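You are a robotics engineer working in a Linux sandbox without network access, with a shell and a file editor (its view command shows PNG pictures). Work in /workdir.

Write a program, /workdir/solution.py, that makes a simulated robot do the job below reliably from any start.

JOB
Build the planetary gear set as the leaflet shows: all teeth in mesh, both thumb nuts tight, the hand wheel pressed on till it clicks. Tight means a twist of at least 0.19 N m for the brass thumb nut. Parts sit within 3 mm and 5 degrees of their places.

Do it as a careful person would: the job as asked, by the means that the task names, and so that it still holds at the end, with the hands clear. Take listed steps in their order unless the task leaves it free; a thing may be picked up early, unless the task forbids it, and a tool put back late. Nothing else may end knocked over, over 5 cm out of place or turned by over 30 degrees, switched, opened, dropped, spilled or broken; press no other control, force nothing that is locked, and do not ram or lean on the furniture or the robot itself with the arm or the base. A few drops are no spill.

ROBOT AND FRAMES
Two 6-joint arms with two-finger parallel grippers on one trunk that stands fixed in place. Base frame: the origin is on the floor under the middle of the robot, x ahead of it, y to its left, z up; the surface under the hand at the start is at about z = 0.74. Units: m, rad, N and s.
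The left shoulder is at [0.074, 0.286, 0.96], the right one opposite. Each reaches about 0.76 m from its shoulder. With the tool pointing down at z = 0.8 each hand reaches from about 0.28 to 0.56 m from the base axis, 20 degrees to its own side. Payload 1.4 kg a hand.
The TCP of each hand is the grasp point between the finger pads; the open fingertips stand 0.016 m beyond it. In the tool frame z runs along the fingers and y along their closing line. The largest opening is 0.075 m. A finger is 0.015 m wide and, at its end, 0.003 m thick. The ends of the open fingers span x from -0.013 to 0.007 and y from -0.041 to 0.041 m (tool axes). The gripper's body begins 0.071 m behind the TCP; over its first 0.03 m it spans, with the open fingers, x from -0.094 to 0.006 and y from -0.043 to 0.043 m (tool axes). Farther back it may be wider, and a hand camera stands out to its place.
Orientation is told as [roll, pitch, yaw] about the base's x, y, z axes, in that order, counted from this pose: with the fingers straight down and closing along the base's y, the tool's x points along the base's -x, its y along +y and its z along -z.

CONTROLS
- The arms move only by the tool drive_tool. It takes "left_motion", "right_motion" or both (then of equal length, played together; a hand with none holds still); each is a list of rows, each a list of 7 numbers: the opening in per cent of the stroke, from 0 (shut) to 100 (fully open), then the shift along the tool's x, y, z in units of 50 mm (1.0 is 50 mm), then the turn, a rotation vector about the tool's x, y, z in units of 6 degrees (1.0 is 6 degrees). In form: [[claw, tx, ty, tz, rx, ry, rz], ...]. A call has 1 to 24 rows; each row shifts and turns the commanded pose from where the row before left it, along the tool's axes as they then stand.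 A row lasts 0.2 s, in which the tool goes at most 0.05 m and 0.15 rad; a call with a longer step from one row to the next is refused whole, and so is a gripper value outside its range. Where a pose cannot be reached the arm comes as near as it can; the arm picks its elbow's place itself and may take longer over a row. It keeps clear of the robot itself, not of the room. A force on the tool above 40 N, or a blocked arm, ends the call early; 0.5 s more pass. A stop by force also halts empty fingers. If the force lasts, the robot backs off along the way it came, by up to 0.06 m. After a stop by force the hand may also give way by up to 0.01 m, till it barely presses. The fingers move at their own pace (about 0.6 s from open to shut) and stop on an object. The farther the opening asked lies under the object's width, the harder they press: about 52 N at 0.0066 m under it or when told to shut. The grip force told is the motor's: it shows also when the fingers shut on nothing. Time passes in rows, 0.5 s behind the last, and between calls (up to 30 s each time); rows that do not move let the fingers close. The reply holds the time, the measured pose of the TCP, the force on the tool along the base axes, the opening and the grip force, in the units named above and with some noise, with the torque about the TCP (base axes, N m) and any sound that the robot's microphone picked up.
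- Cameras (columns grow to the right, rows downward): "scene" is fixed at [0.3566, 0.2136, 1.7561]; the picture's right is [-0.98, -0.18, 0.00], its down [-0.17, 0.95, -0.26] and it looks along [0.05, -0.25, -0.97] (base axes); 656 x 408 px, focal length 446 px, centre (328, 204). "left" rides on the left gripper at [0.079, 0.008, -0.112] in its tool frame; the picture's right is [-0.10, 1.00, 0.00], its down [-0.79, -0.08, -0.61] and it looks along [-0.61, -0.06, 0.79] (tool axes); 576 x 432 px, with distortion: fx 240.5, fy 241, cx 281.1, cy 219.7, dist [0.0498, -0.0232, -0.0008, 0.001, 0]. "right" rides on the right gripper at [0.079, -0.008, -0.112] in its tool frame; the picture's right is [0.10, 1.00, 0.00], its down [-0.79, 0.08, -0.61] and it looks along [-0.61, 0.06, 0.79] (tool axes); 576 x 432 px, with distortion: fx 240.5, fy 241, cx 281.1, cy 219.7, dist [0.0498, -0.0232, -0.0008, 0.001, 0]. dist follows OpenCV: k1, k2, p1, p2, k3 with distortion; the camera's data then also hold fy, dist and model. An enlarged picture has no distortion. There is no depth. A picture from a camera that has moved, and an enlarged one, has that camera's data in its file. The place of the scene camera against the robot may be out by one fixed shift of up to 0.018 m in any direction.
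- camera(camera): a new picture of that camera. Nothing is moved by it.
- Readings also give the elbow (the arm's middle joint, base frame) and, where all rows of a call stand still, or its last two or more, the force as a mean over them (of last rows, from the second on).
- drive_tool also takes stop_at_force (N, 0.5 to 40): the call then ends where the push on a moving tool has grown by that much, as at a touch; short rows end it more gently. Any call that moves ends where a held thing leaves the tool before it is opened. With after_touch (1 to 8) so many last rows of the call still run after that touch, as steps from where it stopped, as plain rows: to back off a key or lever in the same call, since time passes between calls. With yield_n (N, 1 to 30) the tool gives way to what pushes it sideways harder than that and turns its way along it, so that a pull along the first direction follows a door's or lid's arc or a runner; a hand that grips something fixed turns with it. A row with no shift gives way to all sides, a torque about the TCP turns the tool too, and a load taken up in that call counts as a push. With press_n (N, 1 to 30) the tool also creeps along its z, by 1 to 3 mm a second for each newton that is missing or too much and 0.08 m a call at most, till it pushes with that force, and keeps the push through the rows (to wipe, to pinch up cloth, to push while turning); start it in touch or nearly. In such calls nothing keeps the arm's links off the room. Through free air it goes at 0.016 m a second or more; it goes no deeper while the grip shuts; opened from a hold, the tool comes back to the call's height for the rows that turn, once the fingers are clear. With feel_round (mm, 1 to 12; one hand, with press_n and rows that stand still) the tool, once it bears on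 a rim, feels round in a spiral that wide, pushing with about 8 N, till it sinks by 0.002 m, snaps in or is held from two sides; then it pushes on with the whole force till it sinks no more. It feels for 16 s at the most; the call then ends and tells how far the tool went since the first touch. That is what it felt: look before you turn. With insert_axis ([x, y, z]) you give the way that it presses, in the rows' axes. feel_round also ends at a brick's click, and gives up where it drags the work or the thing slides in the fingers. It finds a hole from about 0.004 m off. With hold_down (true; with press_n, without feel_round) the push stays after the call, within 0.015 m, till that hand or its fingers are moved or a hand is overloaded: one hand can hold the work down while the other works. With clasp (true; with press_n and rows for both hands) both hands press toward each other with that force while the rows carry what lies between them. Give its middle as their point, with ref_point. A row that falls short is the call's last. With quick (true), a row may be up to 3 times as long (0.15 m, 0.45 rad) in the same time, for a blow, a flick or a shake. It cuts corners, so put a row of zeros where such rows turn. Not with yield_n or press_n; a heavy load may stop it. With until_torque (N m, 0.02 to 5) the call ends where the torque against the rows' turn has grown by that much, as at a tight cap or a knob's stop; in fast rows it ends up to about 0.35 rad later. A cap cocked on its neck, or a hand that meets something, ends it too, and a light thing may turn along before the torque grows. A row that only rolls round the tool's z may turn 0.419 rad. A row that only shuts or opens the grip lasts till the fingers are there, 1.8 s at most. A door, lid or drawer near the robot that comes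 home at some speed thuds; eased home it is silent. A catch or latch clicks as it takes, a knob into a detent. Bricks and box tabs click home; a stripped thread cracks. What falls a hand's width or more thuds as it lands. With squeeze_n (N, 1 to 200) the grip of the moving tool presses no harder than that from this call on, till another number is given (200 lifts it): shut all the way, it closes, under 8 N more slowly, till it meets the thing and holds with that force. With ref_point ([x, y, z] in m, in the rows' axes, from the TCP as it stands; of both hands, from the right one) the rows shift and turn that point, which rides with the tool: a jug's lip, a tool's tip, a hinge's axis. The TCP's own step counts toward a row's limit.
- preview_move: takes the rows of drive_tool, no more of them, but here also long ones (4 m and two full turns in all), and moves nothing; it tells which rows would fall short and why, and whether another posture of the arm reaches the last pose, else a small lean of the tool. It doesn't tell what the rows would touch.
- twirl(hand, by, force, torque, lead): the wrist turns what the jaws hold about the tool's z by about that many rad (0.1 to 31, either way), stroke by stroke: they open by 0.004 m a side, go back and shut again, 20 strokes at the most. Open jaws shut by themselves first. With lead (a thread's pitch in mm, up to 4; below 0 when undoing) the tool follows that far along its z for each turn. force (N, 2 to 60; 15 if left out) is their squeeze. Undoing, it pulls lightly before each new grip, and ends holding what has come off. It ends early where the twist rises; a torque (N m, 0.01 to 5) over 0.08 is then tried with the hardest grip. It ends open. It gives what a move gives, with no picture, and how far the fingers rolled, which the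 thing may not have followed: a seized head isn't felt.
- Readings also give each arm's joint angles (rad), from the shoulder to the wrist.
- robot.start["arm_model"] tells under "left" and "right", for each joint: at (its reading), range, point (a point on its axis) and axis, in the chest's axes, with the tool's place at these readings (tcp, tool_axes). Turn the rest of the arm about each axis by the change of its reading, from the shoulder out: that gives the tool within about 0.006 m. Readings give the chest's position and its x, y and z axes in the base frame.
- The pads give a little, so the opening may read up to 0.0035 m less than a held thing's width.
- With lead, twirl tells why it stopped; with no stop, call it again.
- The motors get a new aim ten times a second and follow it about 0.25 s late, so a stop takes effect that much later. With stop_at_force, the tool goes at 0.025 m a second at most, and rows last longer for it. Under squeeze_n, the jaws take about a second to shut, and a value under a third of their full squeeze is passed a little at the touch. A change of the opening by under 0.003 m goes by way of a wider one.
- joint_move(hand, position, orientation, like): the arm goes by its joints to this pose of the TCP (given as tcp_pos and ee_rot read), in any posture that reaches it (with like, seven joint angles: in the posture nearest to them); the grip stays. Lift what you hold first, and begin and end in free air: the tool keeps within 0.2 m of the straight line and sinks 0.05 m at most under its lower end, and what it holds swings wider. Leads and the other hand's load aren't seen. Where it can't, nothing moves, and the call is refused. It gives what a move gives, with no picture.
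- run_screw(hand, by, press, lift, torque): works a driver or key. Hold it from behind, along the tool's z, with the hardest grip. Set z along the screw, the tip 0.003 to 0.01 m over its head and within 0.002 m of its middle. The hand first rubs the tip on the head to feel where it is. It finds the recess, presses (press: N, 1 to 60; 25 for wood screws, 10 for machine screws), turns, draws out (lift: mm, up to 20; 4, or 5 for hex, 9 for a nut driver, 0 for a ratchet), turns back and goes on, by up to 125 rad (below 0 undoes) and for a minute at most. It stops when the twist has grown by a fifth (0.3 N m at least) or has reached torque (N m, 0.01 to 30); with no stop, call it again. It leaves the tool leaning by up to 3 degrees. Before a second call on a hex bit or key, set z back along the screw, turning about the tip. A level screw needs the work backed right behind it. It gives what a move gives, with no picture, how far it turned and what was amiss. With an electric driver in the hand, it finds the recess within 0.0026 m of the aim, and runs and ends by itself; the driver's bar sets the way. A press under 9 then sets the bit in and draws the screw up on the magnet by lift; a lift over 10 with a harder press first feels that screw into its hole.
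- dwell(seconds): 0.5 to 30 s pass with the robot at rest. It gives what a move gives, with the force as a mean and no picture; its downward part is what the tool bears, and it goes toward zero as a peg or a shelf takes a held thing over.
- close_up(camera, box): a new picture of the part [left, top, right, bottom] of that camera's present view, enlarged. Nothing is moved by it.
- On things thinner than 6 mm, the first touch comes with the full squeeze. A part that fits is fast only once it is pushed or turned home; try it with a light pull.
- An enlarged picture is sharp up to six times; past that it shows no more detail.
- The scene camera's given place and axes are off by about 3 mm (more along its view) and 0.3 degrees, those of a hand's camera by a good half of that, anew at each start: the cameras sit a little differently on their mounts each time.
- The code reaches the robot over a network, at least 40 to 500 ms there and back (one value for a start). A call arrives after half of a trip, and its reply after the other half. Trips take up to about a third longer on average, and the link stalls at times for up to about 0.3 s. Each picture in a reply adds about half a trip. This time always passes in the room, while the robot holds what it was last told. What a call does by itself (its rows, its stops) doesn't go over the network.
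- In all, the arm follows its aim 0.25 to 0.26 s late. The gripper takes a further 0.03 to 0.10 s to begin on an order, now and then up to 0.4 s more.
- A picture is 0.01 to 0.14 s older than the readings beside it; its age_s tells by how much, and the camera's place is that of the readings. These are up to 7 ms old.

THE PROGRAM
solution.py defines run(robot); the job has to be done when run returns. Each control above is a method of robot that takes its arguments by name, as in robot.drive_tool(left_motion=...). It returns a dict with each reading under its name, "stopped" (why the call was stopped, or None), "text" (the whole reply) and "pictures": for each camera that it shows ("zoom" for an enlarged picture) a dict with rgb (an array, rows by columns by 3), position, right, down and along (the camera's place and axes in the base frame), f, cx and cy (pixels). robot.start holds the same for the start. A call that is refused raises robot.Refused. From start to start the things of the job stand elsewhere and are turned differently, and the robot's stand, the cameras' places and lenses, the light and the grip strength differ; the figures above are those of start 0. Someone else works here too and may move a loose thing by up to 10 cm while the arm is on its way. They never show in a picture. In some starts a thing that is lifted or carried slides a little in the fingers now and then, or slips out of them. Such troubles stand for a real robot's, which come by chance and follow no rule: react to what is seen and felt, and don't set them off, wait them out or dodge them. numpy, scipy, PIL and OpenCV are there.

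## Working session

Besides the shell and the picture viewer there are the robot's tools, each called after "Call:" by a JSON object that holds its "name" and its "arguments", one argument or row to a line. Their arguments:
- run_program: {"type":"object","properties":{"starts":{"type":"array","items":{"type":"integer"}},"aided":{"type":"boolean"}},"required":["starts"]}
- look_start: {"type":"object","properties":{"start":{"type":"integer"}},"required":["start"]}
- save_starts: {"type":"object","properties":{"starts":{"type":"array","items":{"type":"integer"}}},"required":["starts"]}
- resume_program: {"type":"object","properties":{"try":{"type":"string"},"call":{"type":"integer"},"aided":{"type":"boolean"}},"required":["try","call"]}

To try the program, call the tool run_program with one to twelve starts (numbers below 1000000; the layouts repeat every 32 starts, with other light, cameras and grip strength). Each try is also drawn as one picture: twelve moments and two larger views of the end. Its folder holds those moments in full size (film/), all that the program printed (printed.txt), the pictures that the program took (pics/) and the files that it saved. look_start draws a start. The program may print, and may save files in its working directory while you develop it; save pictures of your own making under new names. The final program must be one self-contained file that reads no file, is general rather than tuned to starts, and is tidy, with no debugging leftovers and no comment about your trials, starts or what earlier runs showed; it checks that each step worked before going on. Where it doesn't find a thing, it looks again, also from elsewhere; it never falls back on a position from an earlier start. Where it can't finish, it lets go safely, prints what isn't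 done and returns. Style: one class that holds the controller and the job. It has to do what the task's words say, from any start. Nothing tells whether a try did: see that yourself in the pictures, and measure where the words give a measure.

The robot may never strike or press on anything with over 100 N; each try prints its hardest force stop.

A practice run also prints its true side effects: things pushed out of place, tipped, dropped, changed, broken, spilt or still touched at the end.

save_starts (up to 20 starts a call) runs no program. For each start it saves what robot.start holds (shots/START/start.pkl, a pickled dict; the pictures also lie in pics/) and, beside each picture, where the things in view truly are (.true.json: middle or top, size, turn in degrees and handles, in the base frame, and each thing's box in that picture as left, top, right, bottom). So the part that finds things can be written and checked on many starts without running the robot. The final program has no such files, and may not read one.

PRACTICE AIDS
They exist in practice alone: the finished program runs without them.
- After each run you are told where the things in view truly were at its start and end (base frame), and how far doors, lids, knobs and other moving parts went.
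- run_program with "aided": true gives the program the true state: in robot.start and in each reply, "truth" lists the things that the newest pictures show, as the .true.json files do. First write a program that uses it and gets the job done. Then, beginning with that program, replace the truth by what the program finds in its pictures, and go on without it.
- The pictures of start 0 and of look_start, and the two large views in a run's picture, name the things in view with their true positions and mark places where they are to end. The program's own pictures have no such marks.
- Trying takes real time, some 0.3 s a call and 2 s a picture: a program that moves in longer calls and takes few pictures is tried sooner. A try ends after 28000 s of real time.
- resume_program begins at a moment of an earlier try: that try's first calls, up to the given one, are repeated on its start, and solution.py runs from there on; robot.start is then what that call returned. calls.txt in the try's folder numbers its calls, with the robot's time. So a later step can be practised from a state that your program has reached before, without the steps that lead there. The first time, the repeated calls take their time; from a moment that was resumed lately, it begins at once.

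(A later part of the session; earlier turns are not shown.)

```bash
cd /workdir; cat src/a_base.py
```

```text
"""Builds the planetary gear set.

The scene camera takes stock of the parts. Each arm is calibrated by looking at the plate, and the
plate is drawn to where the arms reach it well. Every part is then measured by the hand's camera
before it is gripped, measured again in the fingers over the plate, lowered gently and checked.
"""
import functools
import itertools
import math
from types import SimpleNamespace as Record

import cv2
import numpy as np
from scipy.optimize import least_squares

MM = 1e-3
DEG = math.pi / 180
UP = np.array([0.0, 0.0, 1.0])
TABLE = 0.74
TRANSIT = TABLE + 0.076  # hands and what they carry pass above this height
PITCH = 1 * MM  # of the posts' thread
TIGHT = 0.3  # N m as read: the 0.19 that is asked, the wrist's friction and a margin


# ---------------------------------------------------------------- poses

def rot(x=0.0, y=0.0, z=0.0):
    """The matrix of a rotation vector."""
    return cv2.Rodrigues(np.array([x, y, z], float))[0]


def rotvec(R):
    v = np.array([R[2, 1] - R[1, 2], R[0, 2] - R[2, 0], R[1, 0] - R[0, 1]]) / 2
    sine = np.linalg.norm(v)
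    return v if sine < 1e-9 else v * math.atan2(sine, (np.trace(R[:3, :3]) - 1) / 2) / sine


def pose(p=(0, 0, 0), R=None):
    T = np.eye(4)
    T[:3, 3] = p
    if R is not None:
        T[:3, :3] = R
    return T


def twist(x):
    return pose(x[:3], rot(*x[3:]))


def spin(angle, p=(0, 0, 0)):
    return pose(p, rot(z=angle))


def inv(T):
    return pose(-T[:3, :3].T @ T[:3, 3], T[:3, :3].T)


def apply(T, P):
    return np.asarray(P, float) @ T[:3, :3].T + T[:3, 3]


def raised(T, dz):
    return pose(dz * UP) @ T


def heading(T):
    return math.atan2(T[1, 0], T[0, 0])


def lean(T):
    return math.acos(np.clip(T[2, 2], -1, 1))


def level(T, z=None):
    """The pose set upright, at its own height or at the given one."""
    return spin(heading(T), [*T[:2, 3], T[2, 3] if z is None else z])


def wrap(angle, period=2 * math.pi):
    return (angle + period / 2) % period - period / 2


def gap(A, B):
    """The horizontal distance of two poses."""
    return float(np.linalg.norm(A[:2, 3] - B[:2, 3]))


def turn_between(A, B):
    return float(np.linalg.norm(rotvec(A[:3, :3].T @ B[:3, :3])))


def camera_pose(picture):
    u, _, vt = np.linalg.svd(np.array([picture[k] for k in ("right", "down", "along")]).T)
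    return pose(picture["position"], u @ vt)


# ---------------------------------------------------------------- arms

SHOULDER, UPPER_ARM, FOREARM, WRIST_LINK = 0.02, 0.264, 0.2523, 0.074
WRIST = np.array([-0.044, 0, -0.1663])  # in the tool frame
DOWN = np.diag([-1.0, 1, -1])
JOINT_LOW = np.array([-2.0, -1.0, 0.33, -1.15, -1.3, -1.92])
JOINT_HIGH = np.array([2.0, 1.95, 2.65, 1.7, 1.3, 1.92])
JOINT_STOPS = np.array([[-2.5, -1.5, 0.12, -1.28, -1.5, -2.04], [2.5, 2.04, 2.8, 1.76, 1.5, 2.04]])
STIFFNESS = np.array([80, 80, 80, 10, 10, 10])  # of the joints, N m/rad
# Expected sizes of an arm's errors: its base, joint zeros, sag by reach and the camera's mount.
ARM_ERRORS = np.r_[[12 * MM] * 2, 3 * MM, [0.1 * DEG] * 2, DEG, [2 * DEG] * 6, [0.02] * 3,
                   [1.5 * MM] * 3, [0.2 * DEG] * 3]


def tool_pose(p, yaw=0.0, pitch=0.0, roll=0.0):
    return pose(p, rot(z=yaw) @ rot(y=pitch) @ rot(x=roll) @ DOWN)


def forward(base, q):
    """The tool's pose for the joint angles: swing, shoulder, elbow, wrist, side tilt and roll."""
    swing, shoulder, elbow, wrist, side, roll = q
    pitch = shoulder + elbow + wrist - math.pi
    r = SHOULDER + UPPER_ARM * math.sin(shoulder) + FOREARM * math.sin(shoulder + elbow)
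    z = UPPER_ARM * math.cos(shoulder) + FOREARM * math.cos(shoulder + elbow)
    centre = rot(z=swing) @ [r - WRIST_LINK * math.sin(pitch), 0, z - WRIST_LINK * math.cos(pitch)]
    R = rot(z=swing) @ rot(y=pitch) @ rot(x=side) @ rot(z=roll) @ DOWN
    return pose(base + centre - R @ WRIST, R)


def inverse(base, T):
    """The joint angles for a pose of the tool; out of reach, those of the stretched arm."""
    x, y, z = apply(T, WRIST) - base
    swing = math.atan2(y, x)
    M = rot(z=-swing) @ T[:3, :3] @ DOWN
    pitch = math.atan2(M[0, 2], M[2, 2])
    r, z = math.hypot(x, y) - SHOULDER + WRIST_LINK * math.sin(pitch), z + WRIST_LINK * math.cos(pitch)
    cosine = (r * r + z * z - UPPER_ARM ** 2 - FOREARM ** 2) / (2 * UPPER_ARM * FOREARM)
    elbow = math.acos(max(-1, min(1, cosine)))
    shoulder = math.atan2(r, z) - math.atan2(FOREARM * math.sin(elbow), UPPER_ARM + FOREARM * math.cos(elbow))
    return np.array([swing, shoulder, elbow, pitch + math.pi - shoulder - elbow,
                     -math.asin(max(-1, min(1, M[1, 2]))), math.atan2(M[1, 0], M[1, 1])])


def joint_errors(errors, q):
    """How far the joints truly stand from their readings."""
    hand = 0.13 * math.sin(q[1] + q[2] + q[3])
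    fore = hand + FOREARM * math.sin(q[1] + q[2])
    return errors[6:12] + np.r_[0, errors[12:15] * [fore + UPPER_ARM * math.sin(q[1]), fore, hand], 0, 0]


def true_pose(base, errors, q):
    return twist(errors[:6]) @ forward(base, q + joint_errors(errors, q))


def joints_for(arm, T):
    """The readings at which the arm's tool truly stands at T."""
    q = true = inverse(arm.base, inv(twist(arm.errors[:6])) @ T)
    for _ in range(2):
        q = true - joint_errors(arm.errors, q)
    return q


def command_for(arm, T, push):
    """The command under which the tool stands at T and bears down with a force, and not sideways."""
    q = joints_for(arm, T)
    if push:
        levers = np.array([forward(arm.base, q - e)[2, 3] - forward(arm.base, q)[2, 3] for e in np.eye(6) * 1e-4]) / 1e-4
        q = q + push * levers / STIFFNESS
    return forward(arm.base, np.clip(q, *JOINT_STOPS))


def reaches(arm, T):
    q = joints_for(arm, T)
    return bool((q > JOINT_LOW).all() and (q < JOINT_HIGH).all())


def radius(arm, T):
    return float(np.linalg.norm(T[:2, 3] - arm.base[:2]))


def to_cylinder(arm, T):
    """A tool pose as bearing, radius and height round the shoulder, with yaw, pitch and roll."""
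    bearing = math.atan2(*(T[:2, 3] - arm.base[:2])[::-1])
    M = rot(z=-bearing) @ T[:3, :3] @ DOWN
    return np.array([bearing, radius(arm, T), T[2, 3], heading(M), -math.asin(M[2, 0]), math.atan2(M[2, 1], M[2, 2])])


def from_cylinder(arm, c):
    return tool_pose([*(arm.base[:2] + polar(c[1], c[0])[0]), c[2]], c[0] + c[3], c[4], c[5])


# Sections of a finger in the tool frame: z, from x, to x, thickness (mm).
FINGER = np.array([(16, -5, 7, 3), (-12, -29, 7, 8), (-35, -54, 7, 17), (-52, -90, 7, 25), (-100, -94, 7, 25)])
FINGER_TIP = np.array([7 * MM, 0, 16 * MM])
STROKE = 0.075


@functools.lru_cache
def finger_points(width):
    """Points on both fingers at this opening, in the tool frame."""
    points = []
    for z in np.r_[16:-36:-3, -40:-101:-12]:
        x0, x1, thick = (np.interp(-z, -FINGER[:, 0], FINGER[:, k]) for k in (1, 2, 3))
        points += itertools.product(np.linspace(x0, x1, int((x1 - x0) / 5) + 2),
                                    np.linspace(0, thick, int(thick / 5) + 2) + width / MM / 2, [z])
    points = np.array(points) * MM
    return np.vstack([points, points * [1, -1, 1]])


def body_points(mount):
    """Points on the hand's camera, its stalk, the gripper's body and the wrist, in the tool frame."""
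    cube = np.array(list(itertools.product(np.linspace(-1, 1, 5), repeat=3)))
    return np.vstack([apply(mount, cube * 0.016 - [0, 0, 0.01]), np.linspace(mount[:3, 3], WRIST, 24),
                      cube * [0.05, 0.043, 0.015] - [0.044, 0, 0.086], WRIST + cube * 0.05])


# ---------------------------------------------------------------- shapes (given in mm)

def polar(r, a):
    return np.c_[r * np.cos(a), r * np.sin(a)]


def toothed(n, flank):
    """The outline of n teeth, each flank given as (radius, half width) from root to tip."""
    steps = np.arange(0, len(flank) - 0.9, 0.5)
    r, w = (np.interp(steps, range(len(flank)), column) for column in zip(*flank))
    a = np.arcsin(w / r)
    r, a = np.r_[r, r[::-1], r[0]], np.r_[-a, a[::-1], math.pi / n]
    return polar(np.tile(r, n), (a + 2 * math.pi / n * np.arange(n)[:, None]).ravel())


def fluted(n, outer, depth):
    a = np.arange(8 * n) * math.pi / 4 / n
    return polar(outer - depth * (1 - np.cos(n * a)) / 2, a)


def rounded(discs, n=240):
    """The convex outline round discs (x, y, radius), in n even steps."""
    a = np.arange(360) * DEG
    reach = [x * np.cos(a) + y * np.sin(a) + r for x, y, r in discs]
    x, y, r = np.array(discs, float)[np.argmax(reach, 0)].T
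    P = np.c_[x, y] + polar(r, a)
    P = np.vstack([P, P[:1]])
    s = np.r_[0, np.cumsum(np.linalg.norm(np.diff(P, axis=0), axis=1))]
    return np.array([np.interp(np.arange(n) * s[-1] / n, s, column) for column in P.T]).T


def prism(outline, z0, z1, edges, at=(0, 0), hole=None, weight=1.0):
    """An upright solid; outline and hole are radii or polygons round its axis.

    edges names what pictures show of it: top rim, bottom rim, sides, the hole's rim and lower rim.
    """
    def loop(o):
        if np.isscalar(o):
            o = polar(o, np.linspace(0, 2 * math.pi, int(np.clip(6 * o, 24, 160)), endpoint=False))
        radii = np.interp(np.linspace(-math.pi, math.pi, 1441), np.arctan2(o[:, 1], o[:, 0]),
                          np.linalg.norm(o, axis=1), period=2 * math.pi)
        return o * MM, radii * MM

    s = Record(z0=z0 * MM, z1=z1 * MM, at=np.array(at) * MM, edges=edges, weight=weight,
               round=np.isscalar(outline), hole=None)
    s.outline, s.outer = loop(outline)
    s.radius = s.outer.max()
    if hole is not None:
        s.hole, s.inner = loop(hole)
    return s


def loops(s, z):
    """The outline of a solid, and that of its hole, at a height."""
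    return [np.c_[o + s.at, np.full(len(o), z)] for o in (s.outline, s.hole) if o is not None]


def corners(solids, T):
    return apply(T, np.vstack([loops(s, z)[0][::4] for s in solids for z in (s.z0, s.z1)]))


def inside(s, P, grow=0.0):
    """Which points lie in the solid, grown by a margin."""
    x, y = P[..., 0] - s.at[0], P[..., 1] - s.at[1]
    r, k = np.hypot(x, y), np.rint((np.arctan2(y, x) / math.pi + 1) * 720).astype(int)
    hit = (r < s.outer[k] + grow) & (P[..., 2] > s.z0 - grow) & (P[..., 2] < s.z1 + grow)
    return hit if s.hole is None else hit & (r > s.inner[k] - grow)


def blocked(solids, P, eye, grow=-0.12 * MM):
    """Which of the lines from the points P to the eye pass through the solids."""
    D = eye - P
    dz = np.where(np.abs(D[:, 2]) < 1e-7, 1e-7, D[:, 2])
    a = (D[:, :2] ** 2).sum(1) + 1e-12
    result = np.zeros(len(P), bool)
    for s in solids:
        Q = P[:, :2] - s.at
        b = (Q * D[:, :2]).sum(1)
        half = np.sqrt(np.maximum(b * b - a * ((Q * Q).sum(1) - (s.radius + grow) ** 2), 0))
        low, high = (s.z0 - grow - P[:, 2]) / dz, (s.z1 + grow - P[:, 2]) / dz
        t0 = np.maximum(np.maximum(np.minimum(low, high), (-b - half) / a), 0)
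        t1 = np.minimum(np.minimum(np.maximum(low, high), (-b + half) / a), 1)
        i = np.flatnonzero((t1 > t0) & ~result)
        t = t0[i, None] + (t1 - t0)[i, None] * np.linspace(0.002, 0.998, 16)
        result[i] = inside(s, P[i, None] + t[..., None] * D[i, None], grow).any(1)
    return result


def contour(solids, eye):
    """Points, tangents and weights along the edges that the solids may show to the eye."""
    out = []
    for s in solids:
        for key, loop, z in (("t", s.outline, s.z1), ("b", s.outline, s.z0),
                             ("h", s.hole, s.z1), ("l", s.hole, s.z0)):
            if key in s.edges:
                t = np.roll(loop, -1, 0) - np.roll(loop, 1, 0)
                t /= np.linalg.norm(t, axis=1)[:, None]
                out.append(np.c_[loop + s.at, np.full(len(t), z), t, np.tile([0, s.weight], (len(t), 1))])
        if "s" in s.edges:
            d = eye[:2] - s.at
            side = math.acos(min(1, s.radius / np.linalg.norm(d)))
            z = np.linspace(s.z0, s.z1, round((s.z1 - s.z0) / MM) + 2)[1:-1]
            for xy in s.at + polar(s.radius, math.atan2(d[1], d[0]) + np.array([side, -side])):
                out.append(np.c_[np.tile(xy, (len(z), 1)), z, np.tile([0, 0, 1, s.weight], (len(z), 1))])
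    out = np.vstack(out)
    return out[:, :3], out[:, 3:6], out[:, 6]


# ---------------------------------------------------------------- the kit

def kind(name, solids, colour, period, handles, seats=(), entry=0, outline=None, proud=0):
    """A kind of part; lengths in mm, angles in degrees.

    period: the turn after which it looks the same (0 for a round part)
    handles: (x, y, heading, height of the finger tips, width) for each way to grip it
    seats: (x, y, z) of its places on the plate; entry: how far above them it meets other parts
    outline: the solid whose outline is sought from above
    proud: how far above its place it rests till it is screwed or pressed home
    """
    return Record(name=name, solids=solids, colour=colour, period=period * DEG, entry=entry * MM, proud=proud * MM,
                  handles=[(spin(a * DEG, [x * MM, y * MM, z * MM]), w * MM) for x, y, a, z, w in handles],
                  seats=[pose(np.array(s) * MM) for s in seats], outline=outline or solids[0],
                  height=max(s.z1 for s in solids), radius=solids[0].radius)


PINS = [(x, y) for x in (-25.46, 25.46) for y in (-25.46, 25.46)]
POSTS = [(-86, 0), (86, 0)]
TEETH = [prism(toothed(12, [(14.4, 2.4), (17, 2.27), (18.7, 1.72), (20.4, 0.7)]), 1.5, 10, "b"),
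         prism(toothed(12, [(14.4, 1.2), (17, 1.06), (18.7, 0.85), (20.3, 0.4)]), 0, 12.5, "t")]
SLAB = rounded([(x, y, 14) for x in (-89.8, 89.8) for y in (-61.7, 61.7)])

PLATE = kind("plate", [prism(SLAB, 0, 11.1, "t", weight=2), prism(SLAB, 0, 1, "b", weight=0.4),
                       prism(3.9, 12, 21.9, "tbs")]
             + [prism(3.9, 12, 32.9, "tbs", at) for at in PINS]
             + [prism(2.9, 12, 60, "bs", at, weight=0.5) for at in POSTS],
             "solid", 180, [(x, y, a, z, 7.8) for a in range(0, 360, 20)
                           for x, y, z in [(0, 0, 14)] + [(*at, 20) for at in PINS]])
SUN = kind("sun gear", TEETH + [prism(7.45, 12, 38.7, "tbs"), prism(4.4, 38.7, 47.6, "tbs")], "yellow", 30,
           [(0, 0, a, 22, 15) for a in (0, 15)], [(0, 0, 12)], 10, prism(17.5, 0, 20, ""))
PLANET = kind("planet gear", TEETH + [prism(8.95, 12, 24, "tbsh", hole=4.17)], "green", 30,
              [(0, 0, a, 15, 18) for a in (0, 15)], [(*at, 12) for at in PINS], 21, prism(17.5, 0, 16, ""))
RING = kind("ring gear", [prism(65, 0, 21.5, "tbsh", hole=57.3),
                          prism(60, 0.3, 10, "l", hole=toothed(36, [(51.7, 4.0), (54, 3.0), (57.2, 1.4)]), weight=0.5),
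                          prism(60, 0, 11.9, "h", hole=toothed(36, [(51.6, 4.06), (54, 3.5), (57.2, 3.1)]), weight=0.5)],
            "warm", 10, [(0, y, 0, 14.5, 7.7) for y in (-61.2, 61.2)], [(0, 0, 12)], 13,
            prism(65, 0, 22, "", hole=54))
SLEEVE = kind("spacer sleeve", [prism(7.85, 0, 27.7, "tbs"), prism(3.3, 27.1, 27.65, "")], "dark", 0,
              [(0, 0, 0, 15, 16)], [(*at, 12) for at in POSTS], 49)
BRIDGE = kind("bridge", [prism(rounded([(86, 0, 10.6), (-86, 0, 10.6), (0, 0, 16.6)]), 0, 8.1, "tbh", hole=7.9)],
              "blue", 180, [(x, 0, 0, 1.5, 33.6 - abs(x) / 8) for x in (0, -25, 25)], [(0, 0, 40)], 21)
HOOK = kind("bridge", BRIDGE.solids, "blue", 180, [(0, 0, a, 3, 0) for a in range(0, 360, 15)])  # by its hole
NUT = kind("thumb nut", [prism(fluted(18, 12.8, 0.75), 4.9, 14, "tbh", hole=3.75), prism(6, 0, 4.85, "")], "brass", 20,
           [(0, 0, 0, 4, 26)], [(*at, 48) for at in POSTS], 13, prism(12.5, 6, 14, ""), 6)
WHEEL = kind("hand wheel", [prism(fluted(14, 21.1, 1.8), 0, 16, "tb")], "red", 360 / 14,
             [(0, 0, 0, 4, 42)], [(0, 0, 50.3)], 9, prism(20, 0, 16, ""), 5)
LEAFLET_ORDER = [SUN, PLANET, RING, SLEEVE, BRIDGE, NUT, WHEEL]
TILTS = (-30, -20, 0, 10, 20, 30, 40, 45, 50, 55)  # degrees by which the fingers may lean


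def plate_with(parts):
    """The plate and the parts on it as one kind. What may turn or shift in its place only hides the rest."""
    solids = list(PLATE.solids)
    for part in parts:
        turn = rot(z=heading(part.pose))[:2, :2].T / MM
        x, y, z = part.pose[:3, 3] / MM
        for s in part.kind.solids:
            firm = part.kind is BRIDGE or (s.round and part.kind is not RING)
            solids.append(prism(s.outline @ turn, z + s.z0 / MM, z + s.z1 / MM, s.edges if firm else "", (x, y),
                                None if s.hole is None else s.hole @ turn))
    return Record(**{**vars(PLATE), "solids": solids})


def turns(k):
    """The turns that leave a part of this kind as it looks."""
    step = k.period or 15 * DEG
    return [spin(a) for a in np.arange(0, 2 * math.pi - step / 2, step)]


def grasp(handle, tilt):
    """The tool's pose for a handle, leaning about the fingers' closing line."""
    T = tool_pose([0, 0, 0], pitch=-tilt)
    tip = np.array([np.interp(tilt / DEG, [-30, 0, 45, 55], [-8, -7, 0, -3]), 0, 12 * math.sin(max(0, -tilt))]) * MM
    return handle @ pose(tip - apply(T, FINGER_TIP)) @ T
```

```bash
cd /workdir; sed -n 1,420p src/c_job.py
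```

```text
# ---------------------------------------------------------------- the job

class GearSetBuilder:
    """Drives both arms and builds the gear set. A step that fails raises RuntimeError and is tried anew."""

    def __init__(self, robot):
        self.robot = robot
        self.state = dict(robot.start)
        self.arms = [self.new_arm("left", 1), self.new_arm("right", -1)]
        self.scene = Record(picture=robot.start["pictures"]["scene"], lift=0.0, cast=None)
        self.plate = None
        self.loose = []  # parts that lie about
        self.fitted = []  # parts on the plate, with their poses on it
        self.doubted = []  # finds that did not stand a closer look
        self.room = None  # map of the distance to the edge of the usable table
        self.walls = np.zeros(MAP_SHAPE, np.uint8)  # map of what stands tall
        self.troubles = self.clicks = 0

    def new_arm(self, name, side):
        picture, reading = self.robot.start["pictures"][name], self.reading(name)
        mount = inv(reading) @ camera_pose(picture)
        return Record(name=name, side=side, base=np.array([0.06, 0.3 * side, 0.96]), command=reading,
                      opening=self.state[name + "_gripper_width"], errors=np.zeros(len(ARM_ERRORS)),
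                      picture=picture, mount=mount, body=body_points(mount), cast=None, load=None,
                      parked=False, adrift=False)

    # ------------------------------------------------------------ moving

    def call(self, tool, **arguments):
        reply = getattr(self.robot, tool)(**arguments)
        self.state.update(reply)
        heard = reply["text"].partition("heard:")[2]
        self.clicks += "snap" in heard or "click" in heard
        return reply

    def reading(self, name):
        roll, pitch, yaw = self.state[name + "_ee_rot"]
        return tool_pose(self.state[name + "_tcp_pos"], yaw, pitch, roll)

    def width(self, arm):
        return self.state[arm.name + "_gripper_width"]

    def where(self, arm, reading=None):
        """Where the tool truly is."""
        reading = self.reading(arm.name) if reading is None else reading
        return true_pose(arm.base, arm.errors, inverse(arm.base, reading))

    def lead(self, arm):
        """How far the command lies ahead of the soft arm."""
        return arm.command[:3, 3] - self.reading(arm.name)[:3, 3]

    def drive(self, arm, path, lead=(0, 0, 0), pace=0.04, rest=0, push=0, **options):
        """Takes the tool through true poses, commanded ahead by lead or bearing down with push."""
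        rows = []
        for T in path:
            goal = pose(lead) @ command_for(arm, T, push)
            R = arm.command[:3, :3]
            shift, turn = goal[:3, 3] - arm.command[:3, 3], rotvec(R.T @ goal[:3, :3])
            n = max(1, math.ceil(max(np.linalg.norm(shift) / pace, np.linalg.norm(turn) / 0.145)))
            rows += [np.r_[(R @ rot(*turn * i / n)).T @ shift / 0.05, turn / (6 * DEG)] / n for i in range(n)]
            arm.command = goal
        claw = float(np.clip(100 * arm.opening / STROKE, 0, 100))
        rows = [[claw, *map(float, row)] for row in rows + [np.zeros(6)] * rest]
        arm.parked = False
        for i in range(0, len(rows), 24):
            reply = self.call("drive_tool", **{arm.name + "_motion": rows[i:i + 24]}, **options)
            if reply["stopped"]:
                break
            arm.adrift |= "out of reach" in reply["text"]
        if reply["stopped"]:
            arm.command, arm.adrift = self.reading(arm.name), True
        return reply

    def resync(self, arm):
        """After a stop the robot's command is known only roughly; a move by the joints sets it anew."""
        state, name = self.state, arm.name
        arm.command, arm.adrift = self.reading(name), False
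        self.call("joint_move", hand=name, position=list(state[name + "_tcp_pos"]),
                  orientation=list(state[name + "_ee_rot"]), like=list(state[name + "_joint angles"]))

    def set_jaws(self, arm, opening):
        arm.opening = opening
        self.drive(arm, [], rest=2)

    def lowest(self, arm, T):
        """The height of the lowest point of the hand and its load."""
        points = [finger_points(STROKE), arm.body] + ([corners(arm.load.kind.solids, arm.load.pose)] if arm.load else [])
        return apply(T, np.vstack(points))[:, 2].min()

    def aloft(self, arm, T, height=TRANSIT):
        """The pose raised clear of all parts and the stand, and drawn in as the reach and the leaflet need."""
        T = raised(T, max(0, height - self.lowest(arm, T)))
        hand = np.vstack([arm.body, finger_points(STROKE)])
        while radius(arm, T) > 0.4 and (joints_for(arm, T)[2] < 0.3 or lookup(self.walls, apply(T, hand)).any()):
            T = from_cylinder(arm, to_cylinder(arm, T) - [0, 0.004, 0, 0, 0, 0])
        P = apply(T, hand)
        return raised(T, max(0, (lookup(STAND, P - [0.008, 0, 0]) + 0.012 - P[:, 2]).max()))

    def travel(self, arm, T, rest=2):
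        """Goes up, round the shoulder and down to T, with the other arm out of the way."""
        if not any(other.parked for other in self.arms if other is not arm):
            self.park(*[other for other in self.arms if other is not arm])
        self.swing(arm, T, rest)

    def swing(self, arm, T, rest):
        start = self.where(arm, arm.command)
        a, b = to_cylinder(arm, start), to_cylinder(arm, T)
        length = math.hypot((b - a)[0] * max(a[1], b[1]), *(b - a)[1:3])
        n = 1 + int(max(length / 0.036, turn_between(start, T) / 0.13, abs(b - a)[3] / 0.13))
        path = [self.aloft(arm, from_cylinder(arm, a + (b - a) * t)) for t in np.linspace(0, 1, n + 1)]
        if arm.adrift:
            self.drive(arm, path[:1], rest=1)
            self.resync(arm)
        reply = self.drive(arm, path + [T], rest=rest)
        if reply["stopped"] or np.linalg.norm(self.where(arm)[:3, 3] - T[:3, 3]) > 0.025:
            raise RuntimeError(f"the {arm.name} arm fell short ({reply['stopped']})")

    def park(self, *arms):
        for arm in arms:
            if not arm.parked:
                self.swing(arm, from_cylinder(arm, [arm.side * 75 * DEG, 0.3, 0.95, 0, 0, 0]), 0)
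                arm.parked = True

    def settle(self, arm, T, tries=3):
        """Brings the tool exactly to T through free air, making up for the joints' friction."""
        for _ in range(tries):
            here = self.where(arm)
            low = here[2, 3] - T[2, 3]
            if gap(here, T) < 0.6 * MM and abs(low) < 1.2 * MM and turn_between(here, T) < 0.8 * DEG:
                return
            self.drive(arm, [raised(T, low) if -1.2 * MM < low < 0 else T], self.lead(arm), pace=0.008)

    def relax(self, arm):
        """Takes back the command to where the tool is, so that it will not spring when it lets go."""
        self.drive(arm, [self.where(arm)], pace=0.01)

    # ------------------------------------------------------------ looking

    def close_up(self, name, picture, T, points, margin):
        """An enlarged picture of the points, from a camera that stands at T."""
        X = apply(inv(T), points)
        depth = np.maximum(X[:, 2:], 0.03)
        u = X[:, :2] / depth
        u = u * (1 + picture.get("dist", [0])[0] * np.minimum((u * u).sum(1, keepdims=True), 0.6))
        size = np.array(picture["rgb"].shape[1::-1])
        low, high = (np.clip((u + side * margin / depth) * picture["f"] + [picture["cx"], picture["cy"]], 0, size)
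                     for side in (-1, 1))
        low, high = low.min(0), high.max(0)
        extent = size * np.clip(((high - low) / size).max(), 1 / 6, 1)
        corner = np.clip((low + high - extent) / 2, 0, size - extent)
        box = [int(v) for v in (*corner, *(corner + extent))]
        return self.call("close_up", camera=name, box=box)["pictures"]["zoom"]

    def scene_view(self, points, margin=0.0):
        scene = self.scene
        T = raised(camera_pose(scene.picture), scene.lift)
        picture = self.close_up("scene", scene.picture, T, points, margin)
        return make_view(picture, raised(camera_pose(picture), scene.lift), 0 if scene.cast is None else scene.cast)

    def hand_view(self, arm, points, margin):
        """A calibrated view of the points from the arm's camera."""
        mount = arm.mount @ twist(arm.errors[15:])
        picture = self.close_up(arm.name, arm.picture, self.where(arm) @ mount, points, margin)
        reading = camera_pose(picture) @ inv(arm.mount)
        tool = self.where(arm, reading)
        view = make_view(picture, tool @ mount, 0 if arm.cast is None else arm.cast)
        view.q, view.tool = inverse(arm.base, reading), tool
        for side in (1, -1):
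            sections = [[(x, side * (self.width(arm) / MM / 2 + y), z) for x in (x0 - 2, x1 + 1.5) for y in (-1.2, thick + 2)]
                        for z, x0, x1, thick in FINGER + [1.5, 0, 0, 0]]
            for pair in zip(sections, sections[1:]):
                uv = np.clip(pixel(view, apply(tool, np.vstack(pair) * MM)), -2e4, 2e4)
                cv2.fillConvexPoly(view.clear, cv2.convexHull(np.int32(uv)), 0)
        return view

    def on_plate(self, plate=None):
        """The fitted parts in the base frame."""
        plate = self.plate if plate is None else plate
        return [Record(kind=p.kind, pose=plate.pose @ p.pose) for p in self.fitted]

    def things(self, without=None):
        return [t for t in [self.plate, *self.loose, *self.on_plate()]
                if not (without and t.kind is without.kind and gap(t.pose, without.pose) < 0.012)]

    def held(self, arm):
        return [Record(kind=arm.load.kind, pose=self.where(arm) @ arm.load.pose)] if arm.load else []

    def see_plate(self, arm, reach=0.02):
        """Measures the plate with the hand's camera, and returns it as seen from this posture."""
        view = self.hand_view(arm, corners(PLATE.solids, self.plate.pose), reach / 2)
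        expected = Record(kind=plate_with(self.fitted), pose=self.plate.pose)
        seen = find(view, expected, (8, 8, 2, 0.3, 0.3, 4), reach, self.loose + self.held(arm))
        if seen.share < 0.56 or seen.count < 80:
            raise RuntimeError("the plate is not where it was")
        self.plate.pose = level(seen.pose, TABLE)
        return seen

    def see_part(self, arm, part, reach):
        """Measures a part that stands upright, and notes its pose as seen from this posture."""
        k = part.kind
        view = self.hand_view(arm, corners(k.solids, part.pose), reach)
        seen = find(view, part, (15, 15, 1, 0.4, 0.4, 5), reach, self.things(part))
        if seen.share < 0.5 or seen.count < 40:
            raise RuntimeError(f"the {k.name} is not where it was")
        part.pose = level(seen.pose)

    def see_load(self, arm):
        """Measures how the part sits in the fingers."""
        k = arm.load.kind
        if abs(self.width(arm) - arm.load.width) > 3 * MM:
            arm.load = None
            raise RuntimeError(f"the {k.name} has slipped out of the fingers")
        expected, = self.held(arm)
        view = self.hand_view(arm, corners(k.solids, expected.pose), 0.008)
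        seen = find(view, expected, (2, 2, 0.5, 1.5, 1.5, 4), 0.008)
        if seen.share < 0.45 or seen.count < 18:
            raise RuntimeError(f"the {k.name} cannot be made out in the fingers")
        arm.load.pose = inv(view.tool) @ seen.pose

    # ------------------------------------------------------------ taking stock

    def missing(self, k):
        loads = [arm.load for arm in self.arms if arm.load]
        return len(k.seats) - sum(p.kind is k for p in self.fitted + self.loose + loads)

    def survey(self):
        """Finds the plate, the loose parts and the free table with the scene camera."""
        self.park(*self.arms)
        if self.scene.cast is None:
            self.scene.cast = colour_cast(self.scene_view([[0.3, -0.3, TABLE], [0.65, 0.45, TABLE]], 0.2))
        views = [self.scene_view([[x, y + dy, TABLE] for x in (0.17, 0.78) for dy in (0, 0.39)])
                 for y in (-0.55, -0.19, 0.17)]
        mat = cv2.morphologyEx(overhead(views, "mat", TABLE), cv2.MORPH_OPEN, disc(0.003))
        self.note_plate(spot(views, PLATE, mat))
        self.loose = []
        self.note_parts(views, mat)
        _, labels, boxes, _ = cv2.connectedComponentsWithStats(mat)
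        patches = np.isin(labels, 1 + np.flatnonzero(boxes[1:, 4] > 0.2 * boxes[1:, 4].max()))
        table = cv2.fillConvexPoly(np.zeros_like(mat), cv2.convexHull(cv2.findNonZero(np.uint8(patches))), 1)
        free = table & (cv2.morphologyEx(mat, cv2.MORPH_CLOSE, disc(0.006)) | (distances(footprints(self.things())) < 0.035))
        self.room = distances(free == 0)
        self.walls = cv2.morphologyEx(table - free, cv2.MORPH_OPEN, disc(0.02)) * (MAP_POINTS[..., 0] > 0.5)

    def note_plate(self, finds):
        if not finds:
            raise RuntimeError("the plate is not in view")
        T = finds[0].pose
        if self.plate is None:
            self.plate = Record(kind=PLATE, pose=T)
        turn = wrap(heading(T) - heading(self.plate.pose), math.pi)
        if gap(T, self.plate.pose) > 0.014 or abs(turn) > 6 * DEG:
            self.plate.pose = spin(heading(self.plate.pose) + turn, T[:3, 3])

    def note_parts(self, views, mat):
        """Adds the likeliest finds to the loose parts, as many of each kind as are missing."""
        plate = footprints([self.plate])
        finds = [f for k in LEAFLET_ORDER if self.missing(k) > 0 for f in spot(views, k, mat | plate)]
        for f in finds:
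            f.score -= 0.25 * lookup(plate, f.pose[:3, 3]) + 0.3 * sum(
                d.kind is f.kind and gap(d.pose, f.pose) < 0.012 for d in self.doubted)
        for f in sorted(finds, key=lambda f: -f.score):
            P = f.pose[:3, 3] + 5 * MM * UP
            taken = any(inside(t.kind.outline, apply(inv(level(t.pose, TABLE)), P), 0.008)
                        or blocked(t.kind.solids, apply(inv(t.pose), [P]), apply(inv(t.pose), views[0].pose[:3, 3]), 0.003)
                        for t in self.things(self.plate))
            if self.missing(f.kind) > 0 and not taken and min(radius(arm, f.pose) for arm in self.arms) < 0.75:
                self.loose.append(f)

    def look_from_above(self):
        """Seeks missing parts with the hands' cameras."""
        for arm, bearing in itertools.product(self.arms, (-35 * DEG, 10 * DEG)):
            if any(self.missing(k) > 0 for k in LEAFLET_ORDER):
                self.set_jaws(arm, STROKE)
                self.travel(arm, from_cylinder(arm, [bearing * arm.side, 0.32, 0.97, 0, 0.1, 0]))
                views = [self.hand_view(arm, [self.where(arm)[:3, 3]], 1.0)]
                self.note_parts(views, overhead(views, "mat", TABLE))

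    def measure_plate(self):
        """The plate's exact pose in the scene camera's view."""
        view = self.scene_view(corners(PLATE.solids, self.plate.pose), 0.03)
        seen = find(view, self.plate, (15, 15, 12, 0.3, 0.3, 4), 0.025, self.loose)
        if seen.share < 0.35:
            raise RuntimeError("the plate cannot be made out")
        return seen.pose

    # ------------------------------------------------------------ calibrating

    def calibrate(self):
        """Ties the scene camera and both arms to the plate, which must lie still meanwhile."""
        self.survey()
        before = self.measure_plate()
        self.scene.lift += TABLE - before[2, 3]
        self.plate.pose = level(before, TABLE)
        for arm in self.arms:
            self.calibrate_arm(arm)
        self.park(*self.arms)
        after = self.measure_plate()
        if gap(before, after) > 2 * MM or turn_between(before, after) > DEG:
            raise RuntimeError("the plate was moved")

    def plate_in_camera(self, arm, errors, q):
        return inv(true_pose(arm.base, errors, q) @ arm.mount @ twist(errors[15:])) @ self.plate.pose

    @staticmethod
    def mismatch(A, B):
        D = inv(A) @ B
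        return np.r_[D[:3, 3] / (0.6 * MM), rotvec(D) / (0.15 * DEG)]

    def lookouts(self, arm, count):
        """Postures that see the plate and together tell most about the arm's errors."""
        random = np.random.default_rng(0)
        outline = corners(PLATE.solids[:1], self.plate.pose)
        hand = np.vstack([finger_points(STROKE), arm.body])
        options = []
        for _ in range(6000):
            c = random.uniform([-1.1, 0.28, 0.83, -1.8, -0.8, -0.35], [0.4, 0.58, 0.98, 1.8, 0.25, 0.35])
            T = from_cylinder(arm, c * [arm.side, 1, 1, 1, 1, 1])
            X = apply(inv(T @ arm.mount), outline)
            u, P = X[:, :2] / np.maximum(X[:, 2:], 0.01), apply(T, hand)
            if (np.abs(u).max(0) < [0.95, 0.8]).all() and u[:, 1].mean() < -0.05 and X[:, 2].mean() < 0.42 \
                    and (P.min(0) > [0.2, -1, TRANSIT + 0.012]).all() and reaches(arm, T) \
                    and not lookup(self.walls, P + [0.03, 0, 0]).any():
                q = joints_for(arm, T)
                usual = self.plate_in_camera(arm, arm.errors, q)
                J = np.array([self.mismatch(usual, self.plate_in_camera(arm, arm.errors + e, q))
                              for e in np.diag(ARM_ERRORS) / 100]) * 100
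                options.append(Record(q=q, gain=J @ J.T, offset=np.linalg.norm(u.mean(0) - [0, -0.35])))
                if len(options) == 150:
                    break
        if len(options) < count:
            raise RuntimeError(f"the {arm.name} camera cannot get a view of the plate")
        chosen = [min(options, key=lambda o: o.offset + abs(o.q[5]) / 4)]
        while len(chosen) < count:
            known = np.eye(len(ARM_ERRORS)) + sum(o.gain for o in chosen)
            fresh = [o for o in options if not any(o is c for c in chosen)]
            chosen.append(max(fresh, key=lambda o: np.linalg.slogdet(known + o.gain)[1]))
        return [o.q for o in chosen[:1] + sorted(chosen[1:], key=lambda o: o.q[5])]

    def calibrate_arm(self, arm):
        sights = []

        def residuals(errors):
            return np.concatenate([errors / ARM_ERRORS] + [
                self.mismatch(seen, self.plate_in_camera(arm, errors, q)) for q, seen in sights])

        arm.opening = STROKE
        for q in self.lookouts(arm, 12):
            T = true_pose(arm.base, arm.errors, q)
            self.travel(arm, T, rest=3)
            if arm.cast is None:
                picture = self.call("camera", camera=arm.name)["pictures"][arm.name]
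                arm.mount = inv(self.reading(arm.name)) @ camera_pose(picture)
                arm.cast = colour_cast(self.hand_view(arm, [T[:3, 3]], 1.0))
            reach = 0.07 if len(sights) < 4 else 0.03
            view = self.hand_view(arm, corners(PLATE.solids, self.plate.pose), reach * 0.6)
            seen = find(view, self.plate, (25, 25, 25, 3, 3, 4), reach)
            seen = fit(view, PLATE, seen.pose, (9, 9, 9, 3, 3, 3), coarse=())
            if seen.share > 0.55:
                sights.append((view.q, inv(view.pose) @ seen.pose))
                arm.errors = least_squares(residuals, arm.errors, x_scale=ARM_ERRORS, loss="soft_l1", f_scale=2).x
        if len(sights) < 7 or np.median(np.abs(residuals(arm.errors))) > 1.5:
            arm.errors = np.zeros(len(ARM_ERRORS))
            raise RuntimeError(f"the {arm.name} arm could not be calibrated")

    # ------------------------------------------------------------ planning

    def obstacles(self, things):
        """Height maps of the things, the stand and the leaflet, widened by a narrow and by an ample margin."""
        image = np.float32(np.maximum.reduce([heights(things), STAND, self.walls * (TABLE + 0.3)]))
        return cv2.dilate(image, disc(0.003)), cv2.dilate(image, disc(0.0075))

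    def effort(self, arm, T, top, widths, obstacles):
        """How awkward it is to come down from the height top to the tool pose T; infinite if impossible."""
        if radius(arm, T) > 0.72 or not reaches(arm, T) or not reaches(arm, raised(T, top - T[2, 3])):
            return math.inf
        P = apply(T, np.vstack([arm.body - [0, 0, -0.003]] + [finger_points(w) for w in widths]))
        narrow, ample = (bool((lookup(image, P) > P[:, 2] - MM).any()) for image in obstacles)
        if narrow or P[:len(arm.body), 2].min() < TABLE + 0.008:
            return math.inf
        q = joints_for(arm, T)
        return 3 * ample + 5 * max(0, 0.8 - q[2]) + 0.3 * abs(q[5]) + 4 * max(0, abs(q[5]) - 1.5)

    def holds(self, k, places, obstacles, max_tilt=55, keys=None, turned=True):
        """For each way to grip a part, the easiest of these places or their turned likenesses."""
        if keys is None:
            keys = itertools.product(range(2), range(len(k.handles)), [t for t in TILTS if abs(t) <= max_tilt])
        places = [P @ turn for P in places for turn in (turns(k) if turned else [np.eye(4)])]
        found = {}
        for key in keys:
            arm, (handle, width), tilt = self.arms[key[0]], k.handles[key[1]], key[2]
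            G = grasp(handle, tilt * DEG)
            widths = (0,) if k is HOOK else (width + 0.012,) if k is PLATE else (width, width + 0.012)
            top = TRANSIT + G[2, 3] if turned else TRANSIT
            for P in places:
                cost = self.effort(arm, P @ G, top, widths, obstacles) + max(tilt / 10, -tilt / 5) + 40 * abs(handle[0, 3])
                if cost < found.get(key, (math.inf,))[0]:
                    found[key] = cost, P
        return found

    def pair(self, k, sources, targets):
        """The easiest grip that serves both at a source and at a target, or None."""
        keys = [key for key in sources if key in targets]
        if not keys:
            return None
        key = min(keys, key=lambda key: sources[key][0] + targets[key][0])
        handle, width = k.handles[key[1]]
        return Record(key=key, arm=self.arms[key[0]], grasp=grasp(handle, key[2] * DEG), width=width, source=sources[key][1],
                      target=targets[key][1], cost=sources[key][0] + targets[key][0])

    def sources(self, part, keys=None):
        return self.holds(part.kind, [part.pose], self.obstacles(self.things(part)), keys=keys)

    def open_seats(self, k):
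        """The free places of a kind on the plate, turned so that the teeth will mesh."""
        sun = [heading(p.pose) for p in self.fitted if p.kind is SUN]
        phases = sun + [15 * DEG - heading(p.pose) for p in self.fitted if p.kind is PLANET]
        phase = np.angle(np.exp(12j * np.array(phases)).sum()) / 12
        angle = 15 * DEG - phase if k is PLANET else 5 * DEG - phase / 3 if k is RING else 0
        return [seat @ spin(angle) for seat in k.seats
                if not any(p.kind is k and gap(p.pose, seat) < 0.01 for p in self.fitted)]
```

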